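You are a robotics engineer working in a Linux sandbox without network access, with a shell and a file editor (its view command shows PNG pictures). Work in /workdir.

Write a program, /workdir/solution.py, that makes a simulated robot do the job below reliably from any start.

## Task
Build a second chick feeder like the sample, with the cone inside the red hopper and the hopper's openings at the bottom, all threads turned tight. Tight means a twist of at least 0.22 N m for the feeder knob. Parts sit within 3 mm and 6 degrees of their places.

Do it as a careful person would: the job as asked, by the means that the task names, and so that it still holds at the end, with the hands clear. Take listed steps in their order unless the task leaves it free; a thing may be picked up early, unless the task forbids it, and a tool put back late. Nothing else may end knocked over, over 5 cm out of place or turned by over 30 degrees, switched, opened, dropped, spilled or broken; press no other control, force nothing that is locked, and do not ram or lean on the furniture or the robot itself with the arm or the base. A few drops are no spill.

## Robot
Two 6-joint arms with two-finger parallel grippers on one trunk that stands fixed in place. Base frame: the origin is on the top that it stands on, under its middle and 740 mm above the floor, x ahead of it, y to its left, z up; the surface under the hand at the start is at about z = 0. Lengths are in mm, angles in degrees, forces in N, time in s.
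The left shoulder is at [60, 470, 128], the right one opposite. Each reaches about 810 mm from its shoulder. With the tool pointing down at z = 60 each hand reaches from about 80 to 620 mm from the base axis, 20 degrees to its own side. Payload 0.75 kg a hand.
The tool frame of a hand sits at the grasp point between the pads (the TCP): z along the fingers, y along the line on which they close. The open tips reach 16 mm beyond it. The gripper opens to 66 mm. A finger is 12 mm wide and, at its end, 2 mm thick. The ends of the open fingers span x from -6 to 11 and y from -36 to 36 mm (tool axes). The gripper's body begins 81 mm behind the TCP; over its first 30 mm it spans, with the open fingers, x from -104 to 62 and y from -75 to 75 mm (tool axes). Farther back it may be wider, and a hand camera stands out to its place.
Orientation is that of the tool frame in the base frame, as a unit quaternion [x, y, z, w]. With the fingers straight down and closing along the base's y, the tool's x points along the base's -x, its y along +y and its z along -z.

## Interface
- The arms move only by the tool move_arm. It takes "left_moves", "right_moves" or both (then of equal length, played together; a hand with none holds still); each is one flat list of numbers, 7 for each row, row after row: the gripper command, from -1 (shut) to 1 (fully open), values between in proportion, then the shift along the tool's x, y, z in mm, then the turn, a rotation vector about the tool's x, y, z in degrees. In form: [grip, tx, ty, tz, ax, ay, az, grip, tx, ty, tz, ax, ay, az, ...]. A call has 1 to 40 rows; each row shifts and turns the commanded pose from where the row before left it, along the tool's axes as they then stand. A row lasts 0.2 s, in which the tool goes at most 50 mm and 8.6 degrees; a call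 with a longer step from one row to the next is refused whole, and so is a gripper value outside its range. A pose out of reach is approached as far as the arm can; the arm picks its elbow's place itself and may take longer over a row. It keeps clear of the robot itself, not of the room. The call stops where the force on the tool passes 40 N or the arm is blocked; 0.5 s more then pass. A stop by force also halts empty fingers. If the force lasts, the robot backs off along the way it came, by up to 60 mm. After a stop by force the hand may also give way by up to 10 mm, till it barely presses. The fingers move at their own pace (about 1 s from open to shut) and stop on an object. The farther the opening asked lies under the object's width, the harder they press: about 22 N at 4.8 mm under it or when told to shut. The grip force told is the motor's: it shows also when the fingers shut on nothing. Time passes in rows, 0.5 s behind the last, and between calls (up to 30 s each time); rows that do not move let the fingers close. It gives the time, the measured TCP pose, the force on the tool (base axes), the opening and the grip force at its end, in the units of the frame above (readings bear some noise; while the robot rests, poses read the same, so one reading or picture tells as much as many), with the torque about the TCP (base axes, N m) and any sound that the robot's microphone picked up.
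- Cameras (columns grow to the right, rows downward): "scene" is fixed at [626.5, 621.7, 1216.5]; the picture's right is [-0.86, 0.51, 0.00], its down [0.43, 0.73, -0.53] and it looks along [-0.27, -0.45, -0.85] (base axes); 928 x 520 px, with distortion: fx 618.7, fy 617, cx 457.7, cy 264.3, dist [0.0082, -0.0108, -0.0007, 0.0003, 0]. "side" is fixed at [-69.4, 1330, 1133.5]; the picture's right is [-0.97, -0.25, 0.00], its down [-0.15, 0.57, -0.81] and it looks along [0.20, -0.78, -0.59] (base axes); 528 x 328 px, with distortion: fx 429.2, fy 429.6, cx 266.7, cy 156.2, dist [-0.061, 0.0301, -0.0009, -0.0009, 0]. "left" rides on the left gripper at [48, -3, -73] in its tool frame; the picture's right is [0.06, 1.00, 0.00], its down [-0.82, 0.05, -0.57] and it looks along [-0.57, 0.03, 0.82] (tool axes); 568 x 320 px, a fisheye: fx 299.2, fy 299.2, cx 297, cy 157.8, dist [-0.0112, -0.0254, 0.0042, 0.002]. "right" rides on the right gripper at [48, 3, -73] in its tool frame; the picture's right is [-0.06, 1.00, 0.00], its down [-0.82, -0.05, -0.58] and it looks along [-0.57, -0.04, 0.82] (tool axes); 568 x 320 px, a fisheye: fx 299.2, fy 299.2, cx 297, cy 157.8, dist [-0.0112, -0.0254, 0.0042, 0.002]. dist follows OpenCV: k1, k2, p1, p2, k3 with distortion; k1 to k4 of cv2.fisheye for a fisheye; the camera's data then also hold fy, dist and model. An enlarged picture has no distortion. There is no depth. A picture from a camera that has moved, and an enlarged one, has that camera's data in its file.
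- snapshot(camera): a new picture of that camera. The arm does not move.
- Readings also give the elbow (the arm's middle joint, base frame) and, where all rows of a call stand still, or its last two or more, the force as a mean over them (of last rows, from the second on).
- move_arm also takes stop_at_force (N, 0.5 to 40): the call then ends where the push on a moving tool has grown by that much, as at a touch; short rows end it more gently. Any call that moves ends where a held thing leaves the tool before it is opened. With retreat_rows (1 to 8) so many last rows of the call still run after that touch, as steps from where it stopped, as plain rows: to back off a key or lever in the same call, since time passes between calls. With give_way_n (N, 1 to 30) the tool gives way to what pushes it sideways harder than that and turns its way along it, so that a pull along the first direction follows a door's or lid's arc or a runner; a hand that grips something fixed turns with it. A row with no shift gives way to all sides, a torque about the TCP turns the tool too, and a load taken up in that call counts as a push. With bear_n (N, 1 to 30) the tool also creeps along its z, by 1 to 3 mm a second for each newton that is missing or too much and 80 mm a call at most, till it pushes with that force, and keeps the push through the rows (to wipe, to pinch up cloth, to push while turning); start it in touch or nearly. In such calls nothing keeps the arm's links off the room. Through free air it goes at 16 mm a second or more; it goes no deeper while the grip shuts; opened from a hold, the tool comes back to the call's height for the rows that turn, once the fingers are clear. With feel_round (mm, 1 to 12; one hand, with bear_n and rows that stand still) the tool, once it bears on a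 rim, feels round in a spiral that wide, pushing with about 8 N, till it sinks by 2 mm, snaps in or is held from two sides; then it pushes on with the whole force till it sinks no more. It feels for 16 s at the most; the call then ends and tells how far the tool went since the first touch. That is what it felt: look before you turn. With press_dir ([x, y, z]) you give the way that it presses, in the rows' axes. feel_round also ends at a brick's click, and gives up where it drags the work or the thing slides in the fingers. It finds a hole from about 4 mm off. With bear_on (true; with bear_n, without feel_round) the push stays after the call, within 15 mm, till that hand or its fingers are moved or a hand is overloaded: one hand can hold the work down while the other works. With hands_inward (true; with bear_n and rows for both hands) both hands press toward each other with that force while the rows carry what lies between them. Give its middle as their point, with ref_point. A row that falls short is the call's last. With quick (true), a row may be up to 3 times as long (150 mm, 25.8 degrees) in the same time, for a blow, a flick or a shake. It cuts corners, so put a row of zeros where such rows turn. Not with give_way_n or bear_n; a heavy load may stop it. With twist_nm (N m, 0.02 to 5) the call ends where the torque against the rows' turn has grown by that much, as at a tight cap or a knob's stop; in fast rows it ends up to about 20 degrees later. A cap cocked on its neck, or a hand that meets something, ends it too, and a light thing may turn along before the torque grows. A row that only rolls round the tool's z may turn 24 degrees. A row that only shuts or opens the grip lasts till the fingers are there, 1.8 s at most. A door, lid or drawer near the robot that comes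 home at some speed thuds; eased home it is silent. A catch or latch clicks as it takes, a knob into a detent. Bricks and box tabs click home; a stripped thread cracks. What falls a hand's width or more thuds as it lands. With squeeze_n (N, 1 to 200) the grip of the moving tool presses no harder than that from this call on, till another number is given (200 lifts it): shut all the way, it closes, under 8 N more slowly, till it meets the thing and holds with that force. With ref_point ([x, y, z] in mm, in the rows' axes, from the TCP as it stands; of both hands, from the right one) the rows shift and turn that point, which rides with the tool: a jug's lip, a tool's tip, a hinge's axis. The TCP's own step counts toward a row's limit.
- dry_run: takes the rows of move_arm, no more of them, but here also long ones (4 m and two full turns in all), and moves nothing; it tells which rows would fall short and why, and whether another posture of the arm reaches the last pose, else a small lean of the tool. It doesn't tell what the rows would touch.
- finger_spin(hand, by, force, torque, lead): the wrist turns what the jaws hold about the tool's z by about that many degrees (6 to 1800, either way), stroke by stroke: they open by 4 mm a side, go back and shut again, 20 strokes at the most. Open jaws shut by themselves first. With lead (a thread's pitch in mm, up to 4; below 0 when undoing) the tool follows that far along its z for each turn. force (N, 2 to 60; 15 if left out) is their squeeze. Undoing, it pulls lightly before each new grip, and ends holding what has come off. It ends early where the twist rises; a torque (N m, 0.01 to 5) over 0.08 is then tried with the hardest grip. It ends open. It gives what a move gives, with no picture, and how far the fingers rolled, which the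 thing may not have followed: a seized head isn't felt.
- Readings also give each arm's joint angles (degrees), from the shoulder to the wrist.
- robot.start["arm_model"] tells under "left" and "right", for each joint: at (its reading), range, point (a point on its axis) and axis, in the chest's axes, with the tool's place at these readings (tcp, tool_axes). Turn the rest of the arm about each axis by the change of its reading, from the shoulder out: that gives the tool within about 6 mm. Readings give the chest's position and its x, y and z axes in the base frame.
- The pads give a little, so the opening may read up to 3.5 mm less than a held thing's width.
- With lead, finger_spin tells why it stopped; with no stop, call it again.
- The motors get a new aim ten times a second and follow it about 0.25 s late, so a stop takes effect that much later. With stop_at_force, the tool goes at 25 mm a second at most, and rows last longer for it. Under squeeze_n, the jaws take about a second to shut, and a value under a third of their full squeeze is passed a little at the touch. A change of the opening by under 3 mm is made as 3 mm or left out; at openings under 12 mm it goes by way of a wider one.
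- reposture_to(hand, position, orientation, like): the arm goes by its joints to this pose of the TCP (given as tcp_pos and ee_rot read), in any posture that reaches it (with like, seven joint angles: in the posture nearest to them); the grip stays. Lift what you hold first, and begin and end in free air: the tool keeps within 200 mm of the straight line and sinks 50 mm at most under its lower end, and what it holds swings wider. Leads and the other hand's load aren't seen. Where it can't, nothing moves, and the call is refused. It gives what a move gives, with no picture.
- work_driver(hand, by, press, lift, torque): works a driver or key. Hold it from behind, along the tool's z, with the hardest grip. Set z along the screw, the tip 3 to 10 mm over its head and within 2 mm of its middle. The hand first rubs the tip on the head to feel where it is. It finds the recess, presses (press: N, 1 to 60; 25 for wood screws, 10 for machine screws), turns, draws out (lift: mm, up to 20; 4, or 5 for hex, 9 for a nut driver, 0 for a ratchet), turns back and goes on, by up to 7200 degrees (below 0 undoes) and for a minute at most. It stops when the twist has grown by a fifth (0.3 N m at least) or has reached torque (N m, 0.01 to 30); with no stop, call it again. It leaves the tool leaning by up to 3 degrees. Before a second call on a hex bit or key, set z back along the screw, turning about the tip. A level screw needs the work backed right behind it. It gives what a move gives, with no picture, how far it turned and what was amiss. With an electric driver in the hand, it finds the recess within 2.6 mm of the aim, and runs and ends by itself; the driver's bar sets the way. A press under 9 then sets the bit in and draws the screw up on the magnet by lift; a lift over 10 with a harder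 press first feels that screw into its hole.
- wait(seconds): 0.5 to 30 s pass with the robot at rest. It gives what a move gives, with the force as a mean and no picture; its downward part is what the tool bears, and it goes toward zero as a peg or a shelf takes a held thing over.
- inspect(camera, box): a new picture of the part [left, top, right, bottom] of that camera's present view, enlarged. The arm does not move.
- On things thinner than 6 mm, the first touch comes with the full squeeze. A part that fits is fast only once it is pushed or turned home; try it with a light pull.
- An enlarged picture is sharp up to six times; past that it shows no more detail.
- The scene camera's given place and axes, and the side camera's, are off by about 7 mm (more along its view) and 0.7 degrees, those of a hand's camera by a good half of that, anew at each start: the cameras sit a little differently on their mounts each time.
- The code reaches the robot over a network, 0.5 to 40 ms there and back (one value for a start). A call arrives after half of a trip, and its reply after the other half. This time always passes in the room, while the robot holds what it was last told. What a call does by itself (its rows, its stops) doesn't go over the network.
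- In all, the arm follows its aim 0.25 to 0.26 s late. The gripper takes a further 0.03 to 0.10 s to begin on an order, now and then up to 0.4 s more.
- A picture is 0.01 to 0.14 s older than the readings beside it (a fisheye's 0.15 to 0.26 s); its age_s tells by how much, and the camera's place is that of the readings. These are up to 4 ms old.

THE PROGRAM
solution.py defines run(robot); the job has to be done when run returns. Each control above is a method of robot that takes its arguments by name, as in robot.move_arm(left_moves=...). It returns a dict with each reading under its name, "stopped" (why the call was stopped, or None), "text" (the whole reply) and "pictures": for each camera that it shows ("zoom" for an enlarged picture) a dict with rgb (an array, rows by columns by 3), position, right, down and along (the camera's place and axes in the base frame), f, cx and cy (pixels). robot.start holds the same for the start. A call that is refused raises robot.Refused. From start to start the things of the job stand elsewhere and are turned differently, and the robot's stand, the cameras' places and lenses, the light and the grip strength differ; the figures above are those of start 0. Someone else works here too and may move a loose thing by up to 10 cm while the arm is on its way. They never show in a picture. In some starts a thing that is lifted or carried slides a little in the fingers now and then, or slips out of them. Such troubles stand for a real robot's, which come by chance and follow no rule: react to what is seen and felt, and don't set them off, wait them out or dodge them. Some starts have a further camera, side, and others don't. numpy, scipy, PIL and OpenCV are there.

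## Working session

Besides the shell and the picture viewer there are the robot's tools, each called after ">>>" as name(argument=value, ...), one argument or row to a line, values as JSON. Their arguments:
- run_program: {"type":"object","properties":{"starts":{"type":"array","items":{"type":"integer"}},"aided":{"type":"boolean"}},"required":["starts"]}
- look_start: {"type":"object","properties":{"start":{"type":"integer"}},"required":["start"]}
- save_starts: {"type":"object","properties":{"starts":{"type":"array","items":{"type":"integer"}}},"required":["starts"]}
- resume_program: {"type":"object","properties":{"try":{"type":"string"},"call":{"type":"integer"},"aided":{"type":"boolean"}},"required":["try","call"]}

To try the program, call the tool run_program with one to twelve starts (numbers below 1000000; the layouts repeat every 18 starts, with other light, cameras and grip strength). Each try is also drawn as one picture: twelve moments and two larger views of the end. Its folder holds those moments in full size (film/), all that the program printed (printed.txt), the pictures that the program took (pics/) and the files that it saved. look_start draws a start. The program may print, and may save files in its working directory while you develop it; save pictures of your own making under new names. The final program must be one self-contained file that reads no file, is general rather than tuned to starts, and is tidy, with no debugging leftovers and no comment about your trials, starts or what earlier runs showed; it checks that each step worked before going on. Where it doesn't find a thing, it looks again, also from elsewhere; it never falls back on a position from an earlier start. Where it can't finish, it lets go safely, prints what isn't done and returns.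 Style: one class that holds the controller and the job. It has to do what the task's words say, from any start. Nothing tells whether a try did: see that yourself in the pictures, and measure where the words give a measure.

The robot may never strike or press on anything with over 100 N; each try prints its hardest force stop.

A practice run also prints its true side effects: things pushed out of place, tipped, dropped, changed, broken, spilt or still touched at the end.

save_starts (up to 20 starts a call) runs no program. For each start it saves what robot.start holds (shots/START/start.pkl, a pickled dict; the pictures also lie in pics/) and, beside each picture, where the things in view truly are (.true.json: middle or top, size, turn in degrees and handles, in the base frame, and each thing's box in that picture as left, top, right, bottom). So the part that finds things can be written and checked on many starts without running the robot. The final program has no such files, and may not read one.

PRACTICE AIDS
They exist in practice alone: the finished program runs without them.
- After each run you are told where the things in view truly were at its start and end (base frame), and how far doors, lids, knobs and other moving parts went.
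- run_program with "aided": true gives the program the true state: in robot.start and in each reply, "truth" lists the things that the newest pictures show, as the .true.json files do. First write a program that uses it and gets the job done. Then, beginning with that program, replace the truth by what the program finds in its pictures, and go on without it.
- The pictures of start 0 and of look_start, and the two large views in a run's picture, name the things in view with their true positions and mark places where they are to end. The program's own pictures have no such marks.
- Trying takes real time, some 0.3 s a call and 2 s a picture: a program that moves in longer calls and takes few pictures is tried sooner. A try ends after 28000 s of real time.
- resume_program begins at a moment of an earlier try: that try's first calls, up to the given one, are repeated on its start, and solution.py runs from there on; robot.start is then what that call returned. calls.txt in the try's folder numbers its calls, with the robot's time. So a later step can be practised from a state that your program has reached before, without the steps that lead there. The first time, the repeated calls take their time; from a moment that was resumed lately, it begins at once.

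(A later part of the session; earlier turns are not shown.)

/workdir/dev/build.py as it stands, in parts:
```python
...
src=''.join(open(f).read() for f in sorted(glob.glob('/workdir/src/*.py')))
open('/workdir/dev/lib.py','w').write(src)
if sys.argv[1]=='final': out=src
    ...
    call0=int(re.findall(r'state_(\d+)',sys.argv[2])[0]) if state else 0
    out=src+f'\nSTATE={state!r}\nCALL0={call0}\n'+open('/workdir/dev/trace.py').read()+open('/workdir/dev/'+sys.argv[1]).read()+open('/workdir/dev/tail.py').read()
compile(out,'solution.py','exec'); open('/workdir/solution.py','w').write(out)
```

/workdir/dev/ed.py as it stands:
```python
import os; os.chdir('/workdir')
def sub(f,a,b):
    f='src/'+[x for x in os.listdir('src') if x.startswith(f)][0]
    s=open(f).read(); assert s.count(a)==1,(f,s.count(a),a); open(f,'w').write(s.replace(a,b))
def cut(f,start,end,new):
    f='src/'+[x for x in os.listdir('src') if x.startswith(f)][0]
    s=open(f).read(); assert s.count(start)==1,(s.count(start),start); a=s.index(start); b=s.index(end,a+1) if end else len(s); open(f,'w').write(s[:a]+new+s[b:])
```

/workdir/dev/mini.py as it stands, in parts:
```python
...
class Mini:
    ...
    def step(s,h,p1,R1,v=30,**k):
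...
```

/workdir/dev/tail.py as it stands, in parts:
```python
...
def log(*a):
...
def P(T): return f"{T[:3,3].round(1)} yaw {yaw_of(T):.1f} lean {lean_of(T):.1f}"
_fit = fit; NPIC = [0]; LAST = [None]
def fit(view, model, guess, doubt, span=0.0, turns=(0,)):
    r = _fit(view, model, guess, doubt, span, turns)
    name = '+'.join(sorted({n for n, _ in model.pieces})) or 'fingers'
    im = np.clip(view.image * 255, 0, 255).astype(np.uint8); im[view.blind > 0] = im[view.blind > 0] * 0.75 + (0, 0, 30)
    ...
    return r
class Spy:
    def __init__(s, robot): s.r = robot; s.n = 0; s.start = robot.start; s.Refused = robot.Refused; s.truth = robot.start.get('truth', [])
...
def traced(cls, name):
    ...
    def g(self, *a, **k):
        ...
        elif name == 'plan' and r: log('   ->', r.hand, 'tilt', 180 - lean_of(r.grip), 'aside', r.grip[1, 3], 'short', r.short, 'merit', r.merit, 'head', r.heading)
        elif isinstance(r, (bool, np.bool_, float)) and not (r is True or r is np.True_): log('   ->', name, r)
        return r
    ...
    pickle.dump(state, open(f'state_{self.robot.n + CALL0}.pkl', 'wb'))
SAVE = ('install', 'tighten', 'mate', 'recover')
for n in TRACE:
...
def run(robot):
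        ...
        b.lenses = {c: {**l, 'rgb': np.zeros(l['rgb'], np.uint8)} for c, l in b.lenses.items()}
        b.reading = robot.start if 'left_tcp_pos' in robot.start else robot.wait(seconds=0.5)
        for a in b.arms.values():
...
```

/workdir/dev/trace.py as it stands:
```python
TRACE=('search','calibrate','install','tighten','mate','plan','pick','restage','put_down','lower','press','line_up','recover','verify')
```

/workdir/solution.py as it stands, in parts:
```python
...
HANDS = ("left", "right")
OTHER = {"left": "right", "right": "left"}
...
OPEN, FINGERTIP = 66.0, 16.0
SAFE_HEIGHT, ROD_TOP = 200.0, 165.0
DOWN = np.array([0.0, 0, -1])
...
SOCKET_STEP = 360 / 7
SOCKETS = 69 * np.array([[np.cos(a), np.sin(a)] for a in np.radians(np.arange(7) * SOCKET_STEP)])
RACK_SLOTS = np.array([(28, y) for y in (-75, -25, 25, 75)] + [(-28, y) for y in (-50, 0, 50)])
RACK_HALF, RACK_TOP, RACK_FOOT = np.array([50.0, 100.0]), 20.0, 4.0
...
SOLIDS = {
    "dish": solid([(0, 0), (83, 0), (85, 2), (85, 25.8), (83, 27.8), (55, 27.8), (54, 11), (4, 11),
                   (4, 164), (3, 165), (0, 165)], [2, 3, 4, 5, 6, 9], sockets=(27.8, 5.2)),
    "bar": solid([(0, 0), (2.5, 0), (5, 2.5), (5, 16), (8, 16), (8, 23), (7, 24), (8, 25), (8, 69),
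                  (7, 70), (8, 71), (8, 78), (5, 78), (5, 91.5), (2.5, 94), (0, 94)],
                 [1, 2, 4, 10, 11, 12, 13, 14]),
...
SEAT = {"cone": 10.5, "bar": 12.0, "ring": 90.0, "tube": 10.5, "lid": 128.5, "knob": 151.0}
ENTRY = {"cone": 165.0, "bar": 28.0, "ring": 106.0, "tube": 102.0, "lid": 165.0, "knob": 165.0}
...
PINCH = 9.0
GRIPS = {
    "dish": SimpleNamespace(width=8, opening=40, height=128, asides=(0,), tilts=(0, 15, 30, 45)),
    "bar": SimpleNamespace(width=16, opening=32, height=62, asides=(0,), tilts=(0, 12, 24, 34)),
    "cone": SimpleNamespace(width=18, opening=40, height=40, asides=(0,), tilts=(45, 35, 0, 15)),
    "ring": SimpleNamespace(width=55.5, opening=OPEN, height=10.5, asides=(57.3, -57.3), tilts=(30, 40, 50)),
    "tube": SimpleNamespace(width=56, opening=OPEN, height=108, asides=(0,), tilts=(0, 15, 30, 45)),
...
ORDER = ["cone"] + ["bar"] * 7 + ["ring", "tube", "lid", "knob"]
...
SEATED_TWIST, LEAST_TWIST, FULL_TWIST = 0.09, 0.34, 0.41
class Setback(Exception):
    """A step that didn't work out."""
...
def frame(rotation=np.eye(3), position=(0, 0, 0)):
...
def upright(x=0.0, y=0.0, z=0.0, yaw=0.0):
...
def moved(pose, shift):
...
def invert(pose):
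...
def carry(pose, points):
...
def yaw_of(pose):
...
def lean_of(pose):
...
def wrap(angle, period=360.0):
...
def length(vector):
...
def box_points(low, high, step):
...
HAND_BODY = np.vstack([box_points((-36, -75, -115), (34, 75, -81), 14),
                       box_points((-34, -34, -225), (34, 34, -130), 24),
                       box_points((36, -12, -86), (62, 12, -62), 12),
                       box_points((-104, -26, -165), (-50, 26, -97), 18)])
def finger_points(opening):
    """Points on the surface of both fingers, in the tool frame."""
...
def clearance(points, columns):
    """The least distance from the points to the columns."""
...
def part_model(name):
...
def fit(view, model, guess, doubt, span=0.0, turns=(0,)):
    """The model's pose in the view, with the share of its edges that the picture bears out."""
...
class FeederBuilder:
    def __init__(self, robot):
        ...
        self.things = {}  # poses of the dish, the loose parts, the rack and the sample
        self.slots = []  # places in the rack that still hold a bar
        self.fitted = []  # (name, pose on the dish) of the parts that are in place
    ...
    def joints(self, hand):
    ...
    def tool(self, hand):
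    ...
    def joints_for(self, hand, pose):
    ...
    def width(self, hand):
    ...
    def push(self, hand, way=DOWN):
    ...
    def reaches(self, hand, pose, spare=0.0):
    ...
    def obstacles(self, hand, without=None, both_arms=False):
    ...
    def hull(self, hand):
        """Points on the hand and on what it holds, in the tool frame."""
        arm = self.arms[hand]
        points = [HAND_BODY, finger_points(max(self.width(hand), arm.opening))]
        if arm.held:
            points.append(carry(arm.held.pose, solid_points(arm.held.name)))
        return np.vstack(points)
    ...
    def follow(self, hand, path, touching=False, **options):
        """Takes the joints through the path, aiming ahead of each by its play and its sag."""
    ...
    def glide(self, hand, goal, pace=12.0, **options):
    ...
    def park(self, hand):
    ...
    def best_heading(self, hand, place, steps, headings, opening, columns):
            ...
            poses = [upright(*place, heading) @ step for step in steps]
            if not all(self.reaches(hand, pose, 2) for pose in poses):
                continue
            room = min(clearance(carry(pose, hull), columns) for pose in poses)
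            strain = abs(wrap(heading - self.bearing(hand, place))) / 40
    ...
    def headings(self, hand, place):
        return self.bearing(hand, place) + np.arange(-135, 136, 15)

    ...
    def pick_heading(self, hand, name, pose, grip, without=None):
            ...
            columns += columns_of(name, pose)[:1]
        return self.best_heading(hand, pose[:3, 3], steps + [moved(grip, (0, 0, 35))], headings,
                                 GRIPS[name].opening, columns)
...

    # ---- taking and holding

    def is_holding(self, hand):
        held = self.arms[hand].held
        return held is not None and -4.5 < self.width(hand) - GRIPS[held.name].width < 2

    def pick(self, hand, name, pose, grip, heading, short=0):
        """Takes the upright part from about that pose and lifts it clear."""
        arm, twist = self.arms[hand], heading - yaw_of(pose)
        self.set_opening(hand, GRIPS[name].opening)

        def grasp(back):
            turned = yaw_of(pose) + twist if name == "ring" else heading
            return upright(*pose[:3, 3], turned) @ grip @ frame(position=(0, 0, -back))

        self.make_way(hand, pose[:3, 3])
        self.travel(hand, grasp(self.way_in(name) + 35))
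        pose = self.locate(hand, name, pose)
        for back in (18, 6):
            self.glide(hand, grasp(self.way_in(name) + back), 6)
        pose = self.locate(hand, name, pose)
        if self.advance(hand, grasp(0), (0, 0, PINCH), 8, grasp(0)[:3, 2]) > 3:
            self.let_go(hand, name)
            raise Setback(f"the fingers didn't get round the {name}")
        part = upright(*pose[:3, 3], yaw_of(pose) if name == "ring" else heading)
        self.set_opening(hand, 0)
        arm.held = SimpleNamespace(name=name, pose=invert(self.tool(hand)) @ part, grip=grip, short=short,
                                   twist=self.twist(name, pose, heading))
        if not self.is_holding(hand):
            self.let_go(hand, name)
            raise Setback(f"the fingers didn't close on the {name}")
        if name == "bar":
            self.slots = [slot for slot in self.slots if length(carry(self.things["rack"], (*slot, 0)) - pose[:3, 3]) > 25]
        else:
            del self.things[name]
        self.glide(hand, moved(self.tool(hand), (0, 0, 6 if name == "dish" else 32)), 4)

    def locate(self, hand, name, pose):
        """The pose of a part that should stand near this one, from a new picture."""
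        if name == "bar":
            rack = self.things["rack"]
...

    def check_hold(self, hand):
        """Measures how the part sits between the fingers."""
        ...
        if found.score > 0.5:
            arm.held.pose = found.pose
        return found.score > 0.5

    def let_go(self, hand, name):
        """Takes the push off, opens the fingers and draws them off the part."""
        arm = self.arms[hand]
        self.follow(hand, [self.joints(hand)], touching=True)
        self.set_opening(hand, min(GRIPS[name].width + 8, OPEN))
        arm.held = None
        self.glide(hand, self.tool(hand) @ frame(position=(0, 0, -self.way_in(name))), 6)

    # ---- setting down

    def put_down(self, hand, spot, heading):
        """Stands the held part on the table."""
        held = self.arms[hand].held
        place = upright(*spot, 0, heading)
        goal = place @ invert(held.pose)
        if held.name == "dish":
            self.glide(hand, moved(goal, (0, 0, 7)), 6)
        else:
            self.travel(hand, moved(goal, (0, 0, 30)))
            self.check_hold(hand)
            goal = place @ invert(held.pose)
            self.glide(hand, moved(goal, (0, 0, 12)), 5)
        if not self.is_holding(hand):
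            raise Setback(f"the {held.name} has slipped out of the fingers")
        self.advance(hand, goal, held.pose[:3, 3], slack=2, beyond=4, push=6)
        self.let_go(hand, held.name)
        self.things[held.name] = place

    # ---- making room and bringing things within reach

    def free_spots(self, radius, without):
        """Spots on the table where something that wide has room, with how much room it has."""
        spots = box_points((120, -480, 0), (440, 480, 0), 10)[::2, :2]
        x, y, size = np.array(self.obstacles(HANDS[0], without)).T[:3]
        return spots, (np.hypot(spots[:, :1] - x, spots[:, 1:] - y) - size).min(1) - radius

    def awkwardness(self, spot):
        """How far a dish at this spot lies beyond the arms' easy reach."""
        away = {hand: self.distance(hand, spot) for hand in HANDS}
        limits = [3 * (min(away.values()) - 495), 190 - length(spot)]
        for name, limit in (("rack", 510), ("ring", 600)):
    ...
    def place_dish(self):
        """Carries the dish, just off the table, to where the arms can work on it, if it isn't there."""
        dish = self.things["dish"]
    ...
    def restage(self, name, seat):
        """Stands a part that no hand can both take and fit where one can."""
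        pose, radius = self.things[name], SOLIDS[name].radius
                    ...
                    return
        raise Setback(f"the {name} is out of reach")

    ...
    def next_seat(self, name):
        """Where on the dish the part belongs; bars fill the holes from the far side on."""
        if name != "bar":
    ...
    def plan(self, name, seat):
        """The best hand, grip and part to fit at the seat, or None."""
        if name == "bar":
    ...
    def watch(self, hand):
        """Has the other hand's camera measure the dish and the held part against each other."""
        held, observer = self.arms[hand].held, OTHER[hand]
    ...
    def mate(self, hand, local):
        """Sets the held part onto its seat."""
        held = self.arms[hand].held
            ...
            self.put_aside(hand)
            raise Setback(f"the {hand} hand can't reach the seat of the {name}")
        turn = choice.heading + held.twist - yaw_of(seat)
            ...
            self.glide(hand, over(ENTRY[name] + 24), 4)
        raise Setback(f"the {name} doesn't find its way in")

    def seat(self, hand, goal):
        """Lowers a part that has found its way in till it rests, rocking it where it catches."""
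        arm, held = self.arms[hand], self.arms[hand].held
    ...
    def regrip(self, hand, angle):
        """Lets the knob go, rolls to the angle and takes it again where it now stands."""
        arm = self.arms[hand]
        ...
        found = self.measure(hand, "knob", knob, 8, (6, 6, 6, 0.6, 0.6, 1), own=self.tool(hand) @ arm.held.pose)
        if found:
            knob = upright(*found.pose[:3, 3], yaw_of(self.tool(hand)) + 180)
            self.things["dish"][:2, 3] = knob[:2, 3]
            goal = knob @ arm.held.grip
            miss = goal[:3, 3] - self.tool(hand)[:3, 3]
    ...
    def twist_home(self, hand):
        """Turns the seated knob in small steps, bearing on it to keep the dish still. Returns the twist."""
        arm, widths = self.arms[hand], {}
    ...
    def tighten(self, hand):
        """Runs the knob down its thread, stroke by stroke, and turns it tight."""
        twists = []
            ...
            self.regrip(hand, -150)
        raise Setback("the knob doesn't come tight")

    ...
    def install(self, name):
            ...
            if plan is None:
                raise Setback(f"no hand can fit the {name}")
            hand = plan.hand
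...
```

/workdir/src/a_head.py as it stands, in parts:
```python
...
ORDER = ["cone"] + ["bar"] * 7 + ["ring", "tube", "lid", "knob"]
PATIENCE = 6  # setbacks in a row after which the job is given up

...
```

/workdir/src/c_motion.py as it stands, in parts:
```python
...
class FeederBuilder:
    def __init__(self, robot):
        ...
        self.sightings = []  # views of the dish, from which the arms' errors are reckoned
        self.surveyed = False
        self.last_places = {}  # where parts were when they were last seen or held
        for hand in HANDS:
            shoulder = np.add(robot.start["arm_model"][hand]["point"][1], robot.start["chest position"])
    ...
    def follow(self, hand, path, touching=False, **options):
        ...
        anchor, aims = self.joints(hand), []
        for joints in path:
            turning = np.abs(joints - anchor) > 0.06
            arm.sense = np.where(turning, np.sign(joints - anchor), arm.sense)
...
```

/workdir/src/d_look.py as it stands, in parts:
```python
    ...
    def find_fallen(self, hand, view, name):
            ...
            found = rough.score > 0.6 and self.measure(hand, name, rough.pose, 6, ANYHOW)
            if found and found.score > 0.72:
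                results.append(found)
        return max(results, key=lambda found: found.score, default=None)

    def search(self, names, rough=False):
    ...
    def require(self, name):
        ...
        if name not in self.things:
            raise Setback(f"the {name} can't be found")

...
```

View /workdir/v/m.png

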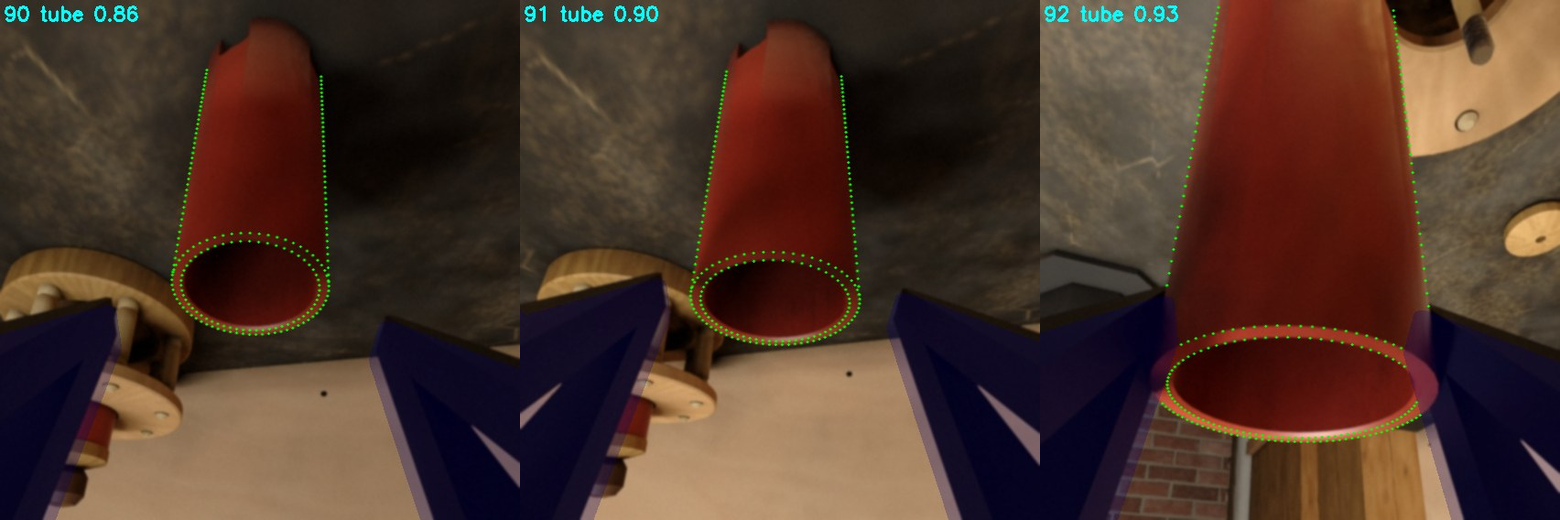

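```bash
cd /workdir; python3 - <<'E'
import sys; sys.path.insert(0,'dev')
from ed import *
sub('d_','''            if found and found.score > 0.72:
                results.append(found)
        return max(results, key=lambda found: found.score, default=None)
''','''            if found:
                results += [found, fit(found.view, part_model(name), found.pose @ end_over_end(name), ANYHOW)]
        return max((found for found in results if found.score > 0.72), key=lambda found: found.score, default=None)
''')
sub('e_','''            if not all(self.reaches(hand, pose, 2) for pose in poses):
                continue
''','''            if not all(self.reaches(hand, pose, 2) and carry(pose, HAND_BODY)[:, 2].min() > 5 for pose in poses):
                continue
''')
sub('e_','np.arange(-135, 136, 15)','np.arange(-165, 166, 15)')
cut('e_','    # ---- taking and holding','    def check_hold','''    # ---- taking and holding

    def pick(self, hand, name, pose, grip, way, lift=32.0, short=0.0):
        """Takes the part from about that pose, with the grip counted from its frame turned that way."""
        arm, back = self.arms[hand], self.way_in(name)

        def grasp(distance):
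            return turned_to(pose, way) @ grip @ frame(position=(0, 0, -distance))

        self.set_opening(hand, GRIPS[name].opening)
        self.make_way(hand, pose[:3, 3])
        self.travel(hand, grasp(back + 35))
        pose = self.locate(hand, name, pose)
        for distance in (back + 18, back + 6):
            self.glide(hand, grasp(distance), 6)
        pose = self.locate(hand, name, pose)
        if self.advance(hand, grasp(0), (0, 0, PINCH), 8, grasp(0)[:3, 2]) > 4:
            self.let_go(hand, name)
            raise Setback(f"the fingers didn't get round the {name}")
        self.set_opening(hand, 0)
        part = pose if SOLIDS[name].sockets else turned_to(pose, way)
        arm.held = SimpleNamespace(name=name, pose=invert(self.tool(hand)) @ part, grip=grip, short=short,
                                   twist=yaw_of(invert(turned_to(pose, way)) @ part), seated=not lift)
        if not self.is_holding(hand):
            self.let_go(hand, name)
            raise Setback(f"the fingers didn't close on the {name}")
        self.forget(name, pose)
        if lift:
            self.glide(hand, moved(self.tool(hand), (0, 0, lift)), 4)

    def forget(self, name, pose):
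        """Notes that the part no longer stands at that pose."""
        self.last_places[name] = pose[:3, 3]
        if self.things.pop(name, None) is None:
            self.slots.remove(min(self.slots, key=lambda slot: length(self.slot_pose(slot)[:3, 3] - pose[:3, 3])))

    def slot_pose(self, slot):
        return self.things["rack"] @ upright(*slot, RACK_FOOT)

    def locate(self, hand, name, pose):
        """The pose of a part that should be near this one, from a new picture."""
        racked = name not in self.things
        if racked:
            found = self.measure(hand, name, pose, 5, (6, 6, 1.2, 1, 1, 1), own=pose)
        elif name == "dish":
            found = self.measure(hand, name, pose)
            found = found if found and found.score > 0.58 else None
        elif lean_of(pose) > 4 or pose[2, 3] > 5:
            found = self.measure(hand, name, pose, 8, np.divide(ANYHOW, 2))
        else:
            found = self.measure(hand, name, pose)
            found = found if found and self.is_credible(name, found, 0.25) else None
        if found is None:
            self.forget(name, pose)
            raise Setback(f"the {name} isn't where it was")
        if racked:
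            shift = found.pose[:3, 3] - pose[:3, 3]
            self.things["rack"] = moved(self.things["rack"], shift)
            return moved(pose, shift)
        self.things[name] = found.pose
        return found.pose

''')
sub('e_','''        arm = self.arms[hand]
        if not self.is_holding(hand):
            raise Setback(f"the {arm.held.name} has slipped out of the fingers")
        model, part''','''        arm = self.arms[hand]
        model, part''')
sub('e_','''            arm.held.pose = found.pose
        return found.score > 0.5
''','''            arm.held.pose = found.pose
''')
cut('e_','    def let_go(','    # ---- making room','''    def let_go(self, hand, name):
        """Takes the push off, opens the fingers and draws them off the part."""
        self.arms[hand].held, self.last_places[name] = None, self.tool(hand)[:3, 3]
        self.follow(hand, [self.joints(hand)], touching=True)
        self.set_opening(hand, min(GRIPS[name].width + 8, OPEN))
        self.glide(hand, self.tool(hand) @ frame(position=(0, 0, -self.way_in(name))), 6)

    def pick_fallen(self, name, seat):
        """Takes a lying part at a slant, such that the hand can also hold it upright. Tells which hand."""
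        lying, hull = self.things[name], np.vstack([HAND_BODY, finger_points(GRIPS[name].opening)])
        options = []
        for pose in [lying] + [lying @ end_over_end(name)] * (name == "bar"):
            for grip in self.grips(name, (45, -45, 35, -35, 55, -55, 62, -62, 20, -20)):
                grip, way = grip @ frame(position=(0, 0, -2.5 * (name == "bar"))), DOWN * np.sign(grip[0, 2])
                steps = [turned_to(pose, way) @ grip @ frame(position=(0, 0, -back))
                         for back in (0, 20, self.way_in(name) + 35)]
                if lean_of(steps[0]) < 124 or carry(steps[0], HAND_BODY)[:, 2].min() < 5:
                    continue
                for hand in (hand for hand in HANDS if all(self.reaches(hand, step, 2) for step in steps)):
                    room = min(clearance(carry(step, hull), self.obstacles(hand, lying)) for step in steps)
                    merit = min(room, 14) - max(0, 50 - self.joints_for(hand, steps[0])[2]) / 4
                    merit -= abs(lean_of(grip) - 135) / 10
                    if name == "bar":
                        merit += self.seat_heading(hand, name, seat, grip).merit
                    if room > 0 and np.isfinite(merit):
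                        options.append((merit, hand, pose, grip, way))
        if not options:
            raise Setback(f"no hand can get at the fallen {name}")
        _, hand, self.things[name], grip, way = max(options, key=lambda option: option[0])
        self.pick(hand, name, self.things[name], grip, way)
        return hand

    # ---- setting down

    def put_down(self, hand, position, heading):
        """Stands the held part there."""
        held = self.arms[hand].held
        place = upright(*position, heading + held.twist)
        if held.name == "dish":
            self.glide(hand, moved(place @ invert(held.pose), (0, 0, 7)), 6)
        else:
            over = 30 + RACK_TOP * (held.name == "bar")
            self.travel(hand, moved(place @ invert(held.pose), (0, 0, over)))
            self.check_hold(hand)
            self.glide(hand, moved(place @ invert(held.pose), (0, 0, over - 18)), 5)
        self.advance(hand, place @ invert(held.pose), held.pose[:3, 3], slack=1, beyond=4, push=6)
        self.let_go(hand, held.name)
        self.things[held.name] = place

    def put_aside(self, hand):
        """Stands the held part on a free spot of the table; a bar goes back into the rack."""
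        held = self.arms[hand].held
        if held.name == "bar":
            places = [self.slot_pose(slot)[:3, 3] for slot in RACK_SLOTS.tolist() if slot not in self.slots]
        else:
            spots, room = self.free_spots(SOLIDS[held.name].radius, None)
            costs = [sum(max(0, self.distance(each, spot) - 470) for each in (hand, self.worker()))
                     + 2 * max(0, 55 - gap) for spot, gap in zip(spots, room)]
            places = [(*spots[index], 0) for index in np.argsort(costs)[:120:4] if room[index] > 10]
        for place in places:
            leave = self.pick_heading(hand, held.name, upright(*place), held.grip)
            if leave.room > 5:
                return self.put_down(hand, place, leave.heading)
        raise Setback(f"there is no place to put the {held.name}")

''')
sub('e_','''        return self.best_heading(hand, pose[:3, 3], steps + [moved(grip, (0, 0, 35))], headings,''','''        return self.best_heading(hand, pose[:3, 3], steps + [moved(grip, (0, 0, 35))], headings,''')
E
cat > src/z_job.py <<'E'
    # ---- making room and bringing things within reach

    def worker(self):
        return self.nearest_first(self.things["dish"][:3, 3])[0]

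    def free_spots(self, radius, without):
        """Spots on the table where something that wide has room, with how much room it has."""
        spots = box_points((120, -480, 0), (440, 480, 0), 10)[::2, :2]
        x, y, size = np.array(self.obstacles(HANDS[0], without)).T[:3]
        return spots, (np.hypot(spots[:, :1] - x, spots[:, 1:] - y) - size).min(1) - radius

    def awkwardness(self, spot):
        """How far a dish at this spot lies beyond the arms' easy reach."""
        away = {hand: self.distance(hand, spot) for hand in HANDS}
        limits = [3 * (min(away.values()) - 495), 190 - length(spot)]
        for name, limit, needed in (("rack", 510, self.slots), ("ring", 600, True)):
            if needed and name in self.things:
                limits.append(away[self.nearest_first(self.things[name][:3, 3])[0]] - limit)
        return np.maximum(limits, 0).sum()

    def place_dish(self):
        """Carries the dish, just off the table, to where the arms can work on it, if it isn't there."""
        dish = self.things["dish"]
        here = dish[:2, 3]
        if self.awkwardness(here) < 45:
            return
        spots, room = self.free_spots(85, dish)
        columns = self.obstacles(HANDS[0], dish)
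        costs = [self.awkwardness(spot) + 0.05 * length(spot - here) + max(0, 35 - gap) for spot, gap in zip(spots, room)]
        wanted = min(clearance(np.array([[*here, 10]]), columns) - 1, 85 + 10)
        for index in np.argsort(costs):
            spot = spots[index]
            if costs[index] > self.awkwardness(here) - 15:
                return
            if room[index] < 10 or clearance(np.linspace((*here, 10), (*spot, 10), 30), columns) < wanted:
                continue
            for grip in self.grips("dish"):
                for hand in HANDS:
                    start = self.pick_heading(hand, "dish", dish, grip)
                    if start.room < 6:
                        continue
                    heading = start.heading + self.bearing(hand, spot) - self.bearing(hand, here)
                    steps = [grip, grip @ frame(position=(0, 0, -self.way_in("dish")))]
                    if self.best_heading(hand, (*spot, 0), steps, [heading], 40, columns).room >= 6:
                        self.pick(hand, "dish", dish, grip, toward(start.heading), lift=6)
                        self.put_down(hand, (*spot, 0), heading)
                        self.calibrate(hand, 4, new_spot=True)
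                        self.calibrate(OTHER[hand], 4)
                        return

    def restage(self, name):
        """Stands a part that no hand can both take and fit where one can."""
        pose = self.things[name]
        spots, room = self.free_spots(SOLIDS[name].radius, pose)
        costs = [max(0, self.distance(self.worker(), spot) - 470) + 0.1 * length(spot - pose[:2, 3]) + 2 * max(0, 55 - gap)
                 for spot, gap in zip(spots, room)]
        tilts = GRIPS[name].tilts if name == "ring" else (0, 15, 30, 45)
        takes = [(hand, grip, self.pick_heading(hand, name, pose, grip))
                 for grip in self.grips(name, tilts) for hand in HANDS]
        for index in np.argsort(costs)[:120:4]:
            place = upright(*spots[index])
            if room[index] < 15 or length(place[:2, 3] - pose[:2, 3]) < 30:
                continue
            for hand, grip, take in takes:
                leave = take.room > 3 and self.pick_heading(hand, name, place, grip, without=pose)
                if leave and leave.room > 10:
                    self.pick(hand, name, pose, grip, toward(take.heading))
                    return self.put_down(hand, place[:3, 3], leave.heading)
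        raise Setback(f"the {name} is out of reach")

    # ---- fitting a part

    def seat_headings(self, hand, name, twist):
        """The ring only goes on where its holes meet the bars; other parts go on at any heading."""
        if name != "ring":
            return None
        dish = self.things["dish"]
        bearing = self.bearing(hand, dish[:3, 3])
        return bearing + wrap(yaw_of(dish) - twist + SOCKET_STEP * np.arange(7) - bearing)

    def next_seat(self, name):
        """Where on the dish the part belongs; bars fill the holes from the far side on."""
        if name != "bar":
            return upright(z=SEAT[name])
        taken = [place[:2, 3] for part, place in self.fitted if part == "bar"]
        free = [socket for socket in SOCKETS if all(length(socket - other) > 1 for other in taken)]
        hand = self.nearest_first(self.things["rack"][:3, 3])[0]
        socket = max(free, key=lambda socket: self.distance(hand, carry(self.things["dish"], (*socket, 0))))
        return upright(*socket, SEAT[name])

    def plan(self, name, seat):
        """The best hand, grip and part to fit at the seat, or None."""
        poses = [self.things[name]] if name in self.things else [self.slot_pose(slot) for slot in self.slots]
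        best = None
        for rank, grip in enumerate(self.grips(name)):
            for hand in HANDS:
                pose = min(poses, key=lambda pose: self.distance(hand, pose[:3, 3]))
                take = self.pick_heading(hand, name, pose, grip)
                if take.room < (0 if self.is_over(name, pose, seat) else 3):
                    continue
                twist = yaw_of(pose) - take.heading
                for short in (0, 10, 20, 30, 40) if name == "cone" else (0,):
                    fit_in = self.seat_heading(hand, name, seat, grip, self.seat_headings(hand, name, twist), short)
                    merit = take.merit + fit_in.merit - rank / len(GRIPS[name].asides) * 2.5 - short / 5
                    if fit_in.room > (-2 if name == "ring" else 3) and (best is None or merit > best.merit):
                        best = SimpleNamespace(merit=merit, hand=hand, pose=pose, grip=grip, short=short,
                                               heading=take.heading)
        return best

    def is_over(self, name, pose, seat):
        """Whether the part has found its way in, to whatever depth."""
        return length(pose[:2, 3] - seat[:2, 3]) < max(8, SOLIDS[name].profile[0, 0]) and lean_of(pose) < 20

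    def fetch(self, name, seat):
        """Gets the part into a hand that can fit it, and tells which hand that is."""
        if name in self.things and lean_of(self.things[name]) > 20:
            hand = self.pick_fallen(name, seat)
            if name == "bar":
                return hand
            self.put_aside(hand)
        plan = self.plan(name, seat)
        if plan is None and name != "bar" and not self.is_over(name, self.things[name], seat):
            self.restage(name)
            plan = self.plan(name, seat)
        if plan is None:
            raise Setback(f"no hand can fit the {name}")
        lift = 32
        if self.is_over(name, plan.pose, seat):
            lift = 0 if name == "knob" else max(ENTRY[name] + 24 - plan.pose[2, 3], 12)
        self.pick(plan.hand, name, plan.pose, plan.grip, toward(plan.heading), lift, plan.short)
        return plan.hand

    def watch(self, hand):
        """Has the other hand's camera measure the dish and the held part against each other."""
        held, observer = self.arms[hand].held, OTHER[hand]
        dish = self.measure(observer, "dish", self.things["dish"])
        guess = self.tool(hand) @ held.pose
        part = dish and self.measure(observer, held.name, guess, 8, (6, 6, 6, 4, 4, 4), own=guess)
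        if not part:
            return False
        self.things["dish"], held.pose = dish.pose, invert(self.tool(hand)) @ part.pose
        return True

    def mate(self, hand, local):
        """Sets the held part onto its seat."""
        held = self.arms[hand].held
        name, seat = held.name, self.things["dish"] @ local
        choice = self.seat_heading(hand, name, seat, held.grip, self.seat_headings(hand, name, held.twist), held.short)
        if choice.room < -2:
            self.put_aside(hand)
            raise Setback(f"the {hand} hand can't reach the seat of the {name}")
        turn = choice.heading + held.twist - yaw_of(seat)

        def over(height, aside=0):
            seat = self.things["dish"] @ local
            place = upright(*seat[:2, 3], seat[2, 3] + height - local[2, 3], yaw_of(seat) + turn)
            return place @ frame(position=(0, aside, 0)) @ invert(held.pose)

        self.make_way(hand, seat[:3, 3])
        if name == "bar":
            self.travel(hand, over(ENTRY[name] + 22))
        else:
            asides = [0] if name == "ring" else np.array([1, -1]) * (SOLIDS[name].radius + 28)
            self.travel(hand, max((over(ROD_TOP + 20, aside) for aside in asides),
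                                  key=lambda pose: self.joints_for(hand, pose)[2]))
        for attempt in range(5):
            self.check_hold(hand)
            if name == "ring" or attempt > 1 or (name == "bar" and lean_of(held.grip) < 142):
                if not (self.face(OTHER[hand], seat[:3, 3], 300, alone=False) and self.watch(hand)):
                    self.locate(hand, "dish", self.things["dish"])
            elif name == "bar" or not attempt:
                self.locate(hand, "dish", self.things["dish"])
            if name != "bar" and not attempt:
                self.glide(hand, over(ROD_TOP + 22), 8)
            if name in ("ring", "tube"):
                self.glide(hand, over(ENTRY[name] + 26), 6)
            self.glide(hand, over(ENTRY[name] + 13), 4)
            if name == "ring":
                self.watch(hand)
            self.advance(hand, over(ENTRY[name] + 1), held.pose[:3, 3])
            if self.advance(hand, over(ENTRY[name] - 6), held.pose[:3, 3], slack=0.5, push=7) < 2:
                return self.seat(hand, over(local[2, 3] + held.short))
            self.glide(hand, over(ENTRY[name] + 24), 4)
        raise Setback(f"the {name} doesn't find its way in")

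    def seat(self, hand, goal):
        """Lowers a part that has found its way in till it rests, rocking it where it catches."""
        arm, held = self.arms[hand], self.arms[hand].held
        foot, held.seated = held.pose[:3, 3], True
        if held.name == "knob":
            self.advance(hand, goal, foot, slack=1, push=5)
            return
        for rocking in (0, 3, 4, 5):
            if rocking:
                for angle in np.array([1, -2, 2, -2, 1]) * rocking * (0.4 if held.name == "ring" else 1):
                    self.roll(hand, arm.aim[5] + angle)
            gap = (carry(self.tool(hand), foot) - carry(goal, foot))[2]
            if gap > 1.5 and self.push(hand) < 16:
                gap = self.advance(hand, goal, foot, 10, slack=1.2, beyond=0 if held.short else 1.5, push=6)
            if gap < 1.5:
                return

    def is_seated(self, hand, name, local):
        """Whether the hand's camera shows the part on its seat."""
        seat = self.things["dish"] @ local
        found = self.measure(hand, name, seat, 6, (1.5, 1.5, 8, 2, 2, 2), own=seat)
        return bool(found) and found.score > 0.62 and -5 < found.pose[2, 3] - seat[2, 3] < 3

    # ---- the knob

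    def regrip(self, hand, angle, deepest=4.5):
        """Lets the knob go, rolls to the angle and takes it again where it now stands."""
        arm = self.arms[hand]
        knob = self.tool(hand) @ arm.held.pose
        self.follow(hand, [self.joints(hand)], touching=True)
        self.set_opening(hand, GRIPS["knob"].opening)
        self.roll(hand, angle)
        found = self.measure(hand, "knob", knob, 8, (6, 6, 6, 0.6, 0.6, 1), own=self.tool(hand) @ arm.held.pose)
        if found:
            knob = upright(*found.pose[:3, 3], yaw_of(self.tool(hand)) + 180)
            self.things["dish"][:2, 3] = knob[:2, 3]
            goal = knob @ arm.held.grip
            miss = goal[:3, 3] - self.tool(hand)[:3, 3]
            if length(miss[:2]) > 3 or miss[2] > deepest:
                for height in (20, 9):
                    self.glide(hand, moved(goal, (0, 0, height)), 4)
            self.advance(hand, goal, (0, 0, PINCH))
        self.set_opening(hand, 0)
        arm.held.pose = invert(self.tool(hand)) @ knob

    def twist_home(self, hand):
        """Turns the seated knob in small steps, bearing on it to keep the dish still. Returns the twist."""
        arm, widths = self.arms[hand], {}
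        self.regrip(hand, -60, deepest=2)
        lowest = (self.tool(hand) @ arm.held.pose @ arm.held.grip)[2, 3] - 7
        for angle in (-49, -38, -27, None):
            widths[arm.aim[5]] = self.width(hand)
            self.set_opening(hand, 42)
            self.roll(hand, min(widths, key=widths.get) if angle is None else angle)
            self.set_opening(hand, 0)
        twists = [0.0, 0.0]
        while len(twists) < 25 and min(twists[-2:]) < FULL_TWIST and self.tool(hand)[2, 3] > lowest:
            for _ in range(5):
                if self.push(hand) < 9 and self.tool(hand)[2, 3] > lowest:
                    self.shift_aim(hand, 1.3 * DOWN)
            self.roll(hand, arm.aim[5] + 3)
            twists.append(self.reading[hand + "_moment"][2])
            if self.width(hand) > min(widths.values()) + 1.3:
                break
        self.roll(hand, arm.aim[5] - 3)
        return np.sort(twists)[-2]

    def tighten(self, hand):
        """Runs the knob down its thread, stroke by stroke, and turns it tight."""
        self.park(OTHER[hand])
        twists = []
        for _ in range(18):
            if not self.roll(hand, 150, twist_nm=SEATED_TWIST) or self.reading[hand + "_moment"][2] > 0.14:
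                twists.append(self.twist_home(hand))
                if twists[-1] >= FULL_TWIST or (len(twists) > 1 and max(twists) >= LEAST_TWIST):
                    return
            self.regrip(hand, -150)
        raise Setback("the knob doesn't come tight")

    # ---- finding a part again

    def is_missing(self, name):
        spare_bars = len(self.slots) >= ORDER[len(self.fitted):].count("bar")
        return name not in self.things and not (name == "bar" and spare_bars)

    def look_at_seat(self, name, local):
        """Whether the part is on its seat. If it is caught above it, notes where."""
        seat = self.things["dish"] @ local
        for hand in self.nearest_first(seat[:3, 3]):
            if not self.face(hand, carry(seat, (0, 0, SOLIDS[name].height / 2)), 240, tilts=(20, 40, 0)):
                continue
            seat = self.locate(hand, "dish", self.things["dish"]) @ local
            if name != "knob" and self.is_seated(hand, name, local):
                return True
            turns = (0, 17, 34) if name == "ring" else (0,)
            found = self.measure(hand, name, moved(seat, (0, 0, 6)), 20, (5, 5, 15, 6, 6, 10), turns, own=seat)
            if found and found.score > 0.7 and self.is_over(name, found.pose, seat) and found.pose[2, 3] > seat[2, 3] - 5:
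                self.things[name] = found.pose
                break
        return False

    def look_at_rack(self):
        """Notes the bars that stand in slots which were thought empty."""
        for hand in self.nearest_first(self.things["rack"][:3, 3])[:1]:
            if self.face(hand, carry(self.things["rack"], (0, 0, 50)), 300):
                for slot in RACK_SLOTS.tolist():
                    pose = self.slot_pose(slot)
                    found = slot not in self.slots and self.measure(hand, "bar", pose, 4, (3, 3, 1.2, 1, 1, 1), own=pose)
                    if found and found.score > 0.7:
                        self.slots.append(slot)

    def find(self, name, local):
        """Looks for a part that is missing, nearest places first. True if it turns out to be on its seat."""
        last = self.last_places.get(name)
        if last is not None and length((last - self.things["dish"][:3, 3])[:2]) < 130 and self.look_at_seat(name, local):
            return True
        if name == "bar" and self.is_missing(name) and length((last - self.things["rack"][:3, 3])[:2]) < 140:
            self.look_at_rack()
        if not self.is_missing(name):
            return False
        for hand in self.tour(last):
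            view = self.look(hand)
            fallen, standing = self.find_fallen(hand, view, name), self.find_standing(hand, view, name)
            if fallen or standing:
                better = standing if standing and (not fallen or standing.score > fallen.score - 0.08) else fallen
                self.things[name] = better.pose
                return False
        raise Setback(f"the {name} can't be found")

    # ---- the whole job

    def survey(self):
        """Calibrates both arms on the dish and finds all the things on the table."""
        for hand in HANDS:
            self.bend_elbow(hand)
        self.require("dish")
        for hand in self.nearest_first(self.things["dish"][:3, 3]):
            self.calibrate(hand, 8)
        self.search(["sample", "ring", "rack", "tube", "lid", "cone", "knob"])
        self.surveyed = True

    def release(self):
        """Frees a hand whose part has left it or is on the dish already."""
        for hand, arm in self.arms.items():
            if arm.held and (arm.held.seated or arm.held.name == "dish" or not self.is_holding(hand)):
                self.let_go(hand, arm.held.name)

    def install(self, name):
        """One go at fitting a part, from wherever it is: on the table, in a hand or lost."""
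        self.release()
        hand = next((hand for hand in HANDS if self.arms[hand].held), None)
        dish_has_moved = "dish" not in self.things
        self.require("dish")
        if name == "bar":
            self.require("rack")
        if hand is None and (not self.fitted or dish_has_moved) and name not in ("lid", "knob"):
            self.place_dish()
        local = self.seat_in_work = self.seat_in_work if self.seat_in_work is not None else self.next_seat(name)
        if hand is not None or not (self.is_missing(name) and self.find(name, local)):
            hand = hand or self.fetch(name, self.things["dish"] @ local)
            if not self.arms[hand].held.seated:
                self.mate(hand, local)
            if name == "knob":
                self.tighten(hand)
            self.let_go(hand, name)
            if not self.is_seated(hand, name, local):
                raise Setback(f"the {name} isn't seen on its seat")
        self.fitted.append((name, local))
        self.seat_in_work = None

    def withdraw(self):
        """Puts down what the hands still hold and draws them back."""
        for hand, arm in self.arms.items():
            try:
                self.release()
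                if arm.held:
                    self.put_aside(hand)
                self.park(hand)
            except (Setback, self.robot.Refused) as setback:
                print(f"While drawing back: {setback}.")

    def build(self):
        setbacks = 0
        while len(self.fitted) < len(ORDER) and setbacks < PATIENCE:
            try:
                if self.surveyed:
                    self.install(ORDER[len(self.fitted)])
                else:
                    self.survey()
                setbacks = 0
            except (Setback, self.robot.Refused) as setback:
                setbacks += 1
                print(f"Setback: {setback}.")
        self.withdraw()
        left = ORDER[len(self.fitted):]
        print("Not done, still to fit: " + ", ".join(left) + "." if left else "The feeder is built and its knob is tight.")


def run(robot):
    FeederBuilder(robot).build()
E
python3 - <<'E'
import sys; sys.path.insert(0,'/workdir/dev')
from ed import *
sub('c_','''        self.slots = []  # places in the rack that still hold a bar''','''        self.slots = RACK_SLOTS.tolist()  # places in the rack that still hold a bar''')
sub('c_','''        self.surveyed = False
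''','''        self.surveyed = False
        self.seat_in_work = None
''')
E
python3 dev/build.py final; python3 -m pyflakes solution.py 2>&1 | head
```

```text
python3.13: No module named pyflakesTraceback (most recent call last):
  File "<stdin>", line 88, in <module>
  File "/workdir/dev/ed.py", line 7, in cut
    s=open(f).read(); assert s.count(start)==1,(s.count(start),start); a=s.index(start); b=s.index(end,a+1) if end else len(s); open(f,'w').write(s[:a]+new+s[b:])
                                                                                           ~~~~~~~^^^^^^^^^
ValueError: substring not found
```

```bash
cd /workdir; python3 - <<'E'
import sys; sys.path.insert(0,'dev')
from ed import *
cut('e_','    def let_go(',None,'''    def let_go(self, hand, name):
        """Takes the push off, opens the fingers and draws them off the part."""
        self.arms[hand].held, self.last_places[name] = None, self.tool(hand)[:3, 3]
        self.follow(hand, [self.joints(hand)], touching=True)
        self.set_opening(hand, min(GRIPS[name].width + 8, OPEN))
        self.glide(hand, self.tool(hand) @ frame(position=(0, 0, -self.way_in(name))), 6)

    def pick_fallen(self, name, seat):
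        """Takes a lying part at a slant, such that the hand can also hold it upright. Tells which hand."""
        lying, hull = self.things[name], np.vstack([HAND_BODY, finger_points(GRIPS[name].opening)])
        options = []
        for pose in [lying] + [lying @ end_over_end(name)] * (name == "bar"):
            for grip in self.grips(name, (45, -45, 35, -35, 55, -55, 62, -62, 20, -20)):
                grip, way = grip @ frame(position=(0, 0, -2.5 * (name == "bar"))), DOWN * np.sign(grip[0, 2])
                steps = [turned_to(pose, way) @ grip @ frame(position=(0, 0, -back))
                         for back in (0, 20, self.way_in(name) + 35)]
                if lean_of(steps[0]) < 124 or carry(steps[0], HAND_BODY)[:, 2].min() < 5:
                    continue
                for hand in (hand for hand in HANDS if all(self.reaches(hand, step, 2) for step in steps)):
                    room = min(clearance(carry(step, hull), self.obstacles(hand, lying)) for step in steps)
                    merit = min(room, 14) - max(0, 50 - self.joints_for(hand, steps[0])[2]) / 4
                    merit -= abs(lean_of(grip) - 135) / 10
                    if name == "bar":
                        merit += self.seat_heading(hand, name, seat, grip).merit
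                    if room > 0 and np.isfinite(merit):
                        options.append((merit, hand, pose, grip, way))
        if not options:
            raise Setback(f"no hand can get at the fallen {name}")
        _, hand, self.things[name], grip, way = max(options, key=lambda option: option[0])
        self.pick(hand, name, self.things[name], grip, way)
        return hand

    # ---- setting down

    def put_down(self, hand, position, heading):
        """Stands the held part there."""
        held = self.arms[hand].held
        place = upright(*position, heading + held.twist)
        if held.name == "dish":
            self.glide(hand, moved(place @ invert(held.pose), (0, 0, 7)), 6)
        else:
            over = 30 + RACK_TOP * (held.name == "bar")
            self.travel(hand, moved(place @ invert(held.pose), (0, 0, over)))
            self.check_hold(hand)
            self.glide(hand, moved(place @ invert(held.pose), (0, 0, over - 18)), 5)
        self.advance(hand, place @ invert(held.pose), held.pose[:3, 3], slack=1, beyond=4, push=6)
        self.let_go(hand, held.name)
        self.things[held.name] = place

    def put_aside(self, hand):
        """Stands the held part on a free spot of the table; a bar goes back into the rack."""
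        held = self.arms[hand].held
        if held.name == "bar":
            places = [self.slot_pose(slot)[:3, 3] for slot in RACK_SLOTS.tolist() if slot not in self.slots]
        else:
            spots, room = self.free_spots(SOLIDS[held.name].radius, None)
            costs = [sum(max(0, self.distance(each, spot) - 470) for each in (hand, self.worker()))
                     + 2 * max(0, 55 - gap) for spot, gap in zip(spots, room)]
            places = [(*spots[index], 0) for index in np.argsort(costs)[:120:4] if room[index] > 10]
        for place in places:
            leave = self.pick_heading(hand, held.name, upright(*place), held.grip)
            if leave.room > 5:
                return self.put_down(hand, place, leave.heading)
        raise Setback(f"there is no place to put the {held.name}")

''')
E
sed -n 1,60p src/e_handle.py | grep -n "def " ; cat dev/trace.py; python3 dev/build.py final
```

```text
3:    def best_heading(self, hand, place, steps, headings, opening, columns):
18:    def headings(self, hand, place):
21:    def grips(self, name, tilts=None):
27:    def way_in(self, name):
31:    def pick_heading(self, hand, name, pose, grip, without=None):
40:    def seat_heading(self, hand, name, seat, grip, headings=None, short=0.0):
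50:    def pick(self, hand, name, pose, grip, way, lift=32.0, short=0.0):
54:        def grasp(distance):
TRACE=('search','calibrate','install','tighten','mate','plan','pick','restage','put_down','lower','press','line_up','recover','verify')
```

```bash
cd /workdir; python3 - <<'E'
import sys; sys.path.insert(0,'dev')
from ed import *
sub('c_','''        self.seat_in_work = None
''','')
sub('c_','''        for joints in path:
            turning''','''        for joints in np.clip(path, JOINT_LOW - 4, JOINT_HIGH + 4):
            turning''')
cut('z_','    def install(','    def withdraw','''    def install(self, name, local):
        """One go at fitting a part, from wherever it is: on the table, in a hand or lost."""
        self.release()
        hand = next((hand for hand in HANDS if self.arms[hand].held), None)
        dish_has_moved = "dish" not in self.things
        self.require("dish")
        if hand is None:
            if name == "cone" or (dish_has_moved and name not in ("lid", "knob")):
                self.place_dish()
            if self.is_missing(name) and self.find(name, local):
                return
            hand = self.fetch(name, self.things["dish"] @ local)
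        if not self.arms[hand].held.seated:
            self.mate(hand, local)
        if name == "knob":
            self.tighten(hand)
        self.let_go(hand, name)
        if not self.is_seated(hand, name, local):
            raise Setback(f"the {name} isn't seen on its seat")

''')
cut('z_','    def withdraw','def run(','''    def withdraw(self, hand):
        """Puts down what the hand still holds and draws it back."""
        self.release()
        if self.arms[hand].held:
            self.put_aside(hand)
        self.park(hand)

    def persist(self, step, *arguments):
        """Goes at a step till it works; False if it doesn't."""
        for _ in range(PATIENCE):
            try:
                step(*arguments)
                return True
            except (Setback, self.robot.Refused) as setback:
                print(f"Setback: {setback}.")
        return False

    def build(self):
        going = self.surveyed or self.persist(self.survey)
        while going and len(self.fitted) < len(ORDER):
            name = ORDER[len(self.fitted)]
            local = self.next_seat(name)
            going = self.persist(self.install, name, local)
            if going:
                self.fitted.append((name, local))
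        for hand in HANDS:
            self.persist(self.withdraw, hand)
        left = ORDER[len(self.fitted):]
        print(f"Not done. Still to fit: {', '.join(left)}." if left else "The feeder is built and its knob is tight.")


''')
sub('z_','''        self.surveyed = True
''','''        self.require("rack")
        self.surveyed = True
''')
sub('a_','PATIENCE = 6  # setbacks in a row after which the job is given up','PATIENCE = 7  # setbacks at one step after which the job is given up')

s=open('dev/tail.py').read()
s=s.replace("SAVE = ('install', 'tighten', 'mate', 'recover')","SAVE = ('install', 'tighten', 'mate', 'find', 'pick_fallen')")
s=s.replace("        b.reading = robot.start if","        b.__dict__.setdefault('surveyed', True); b.__dict__.setdefault('last_places', {}); b.slots = [list(map(int, s)) for s in b.slots]\n        b.reading = robot.start if")
s=s.replace("        elif isinstance(r, (bool","        elif name in ('find_fallen', 'find_standing') and r: log('   ->', name, round(r.score, 2), P(r.pose))\n        elif isinstance(r, (bool")
s=s.replace("def fit(view, model, guess, doubt, span=0.0, turns=(0,)):\n    r = _fit(view, model, guess, doubt, span, turns)\n","QUIET = [0]\ndef fit(view, model, guess, doubt, span=0.0, turns=(0,)):\n    r = _fit(view, model, guess, doubt, span, turns)\n    if QUIET[0]: return r\n")
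s=s.replace("class Spy:","""_anyhow = spot_anyhow
def spot_anyhow(view, name, places):
    QUIET[0] = 1; t = time.process_time(); r = _anyhow(view, name, places); QUIET[0] = 0
    im = np.clip(view.image * 255, 0, 255).astype(np.uint8)
    NPIC[0] += 1; pickle.dump(({**view.__dict__, 'image': im.copy(), 'slopes': {}}, name, places), open(f'view{NPIC[0]:03d}.pkl', 'wb'))
    for k, f in list(enumerate(r[:4]))[::-1]:
        for p in trace(view, f.pose, *visible_edges(view, part_model(name), f.pose, 3))[1]: cv2.circle(im, (int(p[0]), int(p[1])), 0, [(0, 255, 0), (255, 255, 0), (255, 0, 0), (255, 0, 255)][k], -1)
    cv2.putText(im, f'{NPIC[0]} {name} ' + ' '.join(f'{f.score:.2f}' for f in r[:4]), (4, 22), 0, 0.7, (0, 255, 255), 2)
    cv2.imwrite(f'fit{NPIC[0]:03d}.jpg', im[..., ::-1], [cv2.IMWRITE_JPEG_QUALITY, 92])
    log(f'   anyhow{NPIC[0]}', name, f'{time.process_time() - t:.0f}s', *[f'{f.score:.2f}{carry(f.pose, part_model(name).middle).round(0)}' for f in r[:4]])
    return r
class Spy:""")
open('dev/tail.py','w').write(s)
E
cat > dev/x3.py <<'E'
TRACE=('search','calibrate','install','tighten','mate','plan','pick','pick_fallen','put_aside','restage','put_down','advance','seat','find','look_at_seat','look_at_rack','find_fallen','is_seated','watch','regrip','twist_home')
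def instrument():
    f=FeederBuilder.roll
    def g(self,hand,angle,**k):
        r=f(self,hand,angle,**k)
        if self.arms[hand].held and self.arms[hand].held.name=='knob' and self.width(hand)<36: log('     roll',round(angle),'z',self.tool(hand)[2,3],'M',self.reading[hand+'_moment'][2],'F',self.push(hand),'w',self.width(hand))
        return r
    FeederBuilder.roll=g
def experiment(b):
    instrument()
    b.build()
E
cat dev/x3.py > dev/x7.py; cat >> dev/x7.py <<'E'
PATIENCE=4
def torture(b, plan):
    """plan: {index in ORDER: rows of carrying after which the fingers are opened}"""
    f=FeederBuilder.send
    def g(self,hand,aims,**k):
        a=self.arms[hand]; i=len(self.fitted)
        if i in plan and a.held and not a.opening and a.held.name!='dish' and not a.held.seated:
            if plan[i]>=len(aims): plan[i]-=len(aims)+1
            else:
                f(self,hand,aims[:max(plan.pop(i),0)+1],**k)
                log('   DROP',a.held.name,P(self.tool(hand)@a.held.pose))
                self.set_opening(hand,min(GRIPS[a.held.name].width+10,66)); self.set_opening(hand,0)
                log('   NOT DROPPED'); return False
        return f(self,hand,aims,**k)
    FeederBuilder.send=g
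    t=FeederBuilder.tour
    def tour(self,near=None):
        for n,h in enumerate(t(self,near)):
            if near is not None and n>=6: raise RuntimeError('lost')
            yield h
    FeederBuilder.tour=tour
def experiment(b):
    instrument()
    rng=np.random.default_rng(int(abs(b.robot.start['left_tcp_pos'][0]*10+b.robot.start['right_tcp_pos'][1]*7)))
    plan={i:int(rng.integers(5,60)) for i in DROPS}
    log('plan',plan); torture(b,plan)
    b.build()
DROPS=[0,1,3,5,7,8,9,10,11]
E
python3 dev/build.py x7.py
```

```text
(no output)
```

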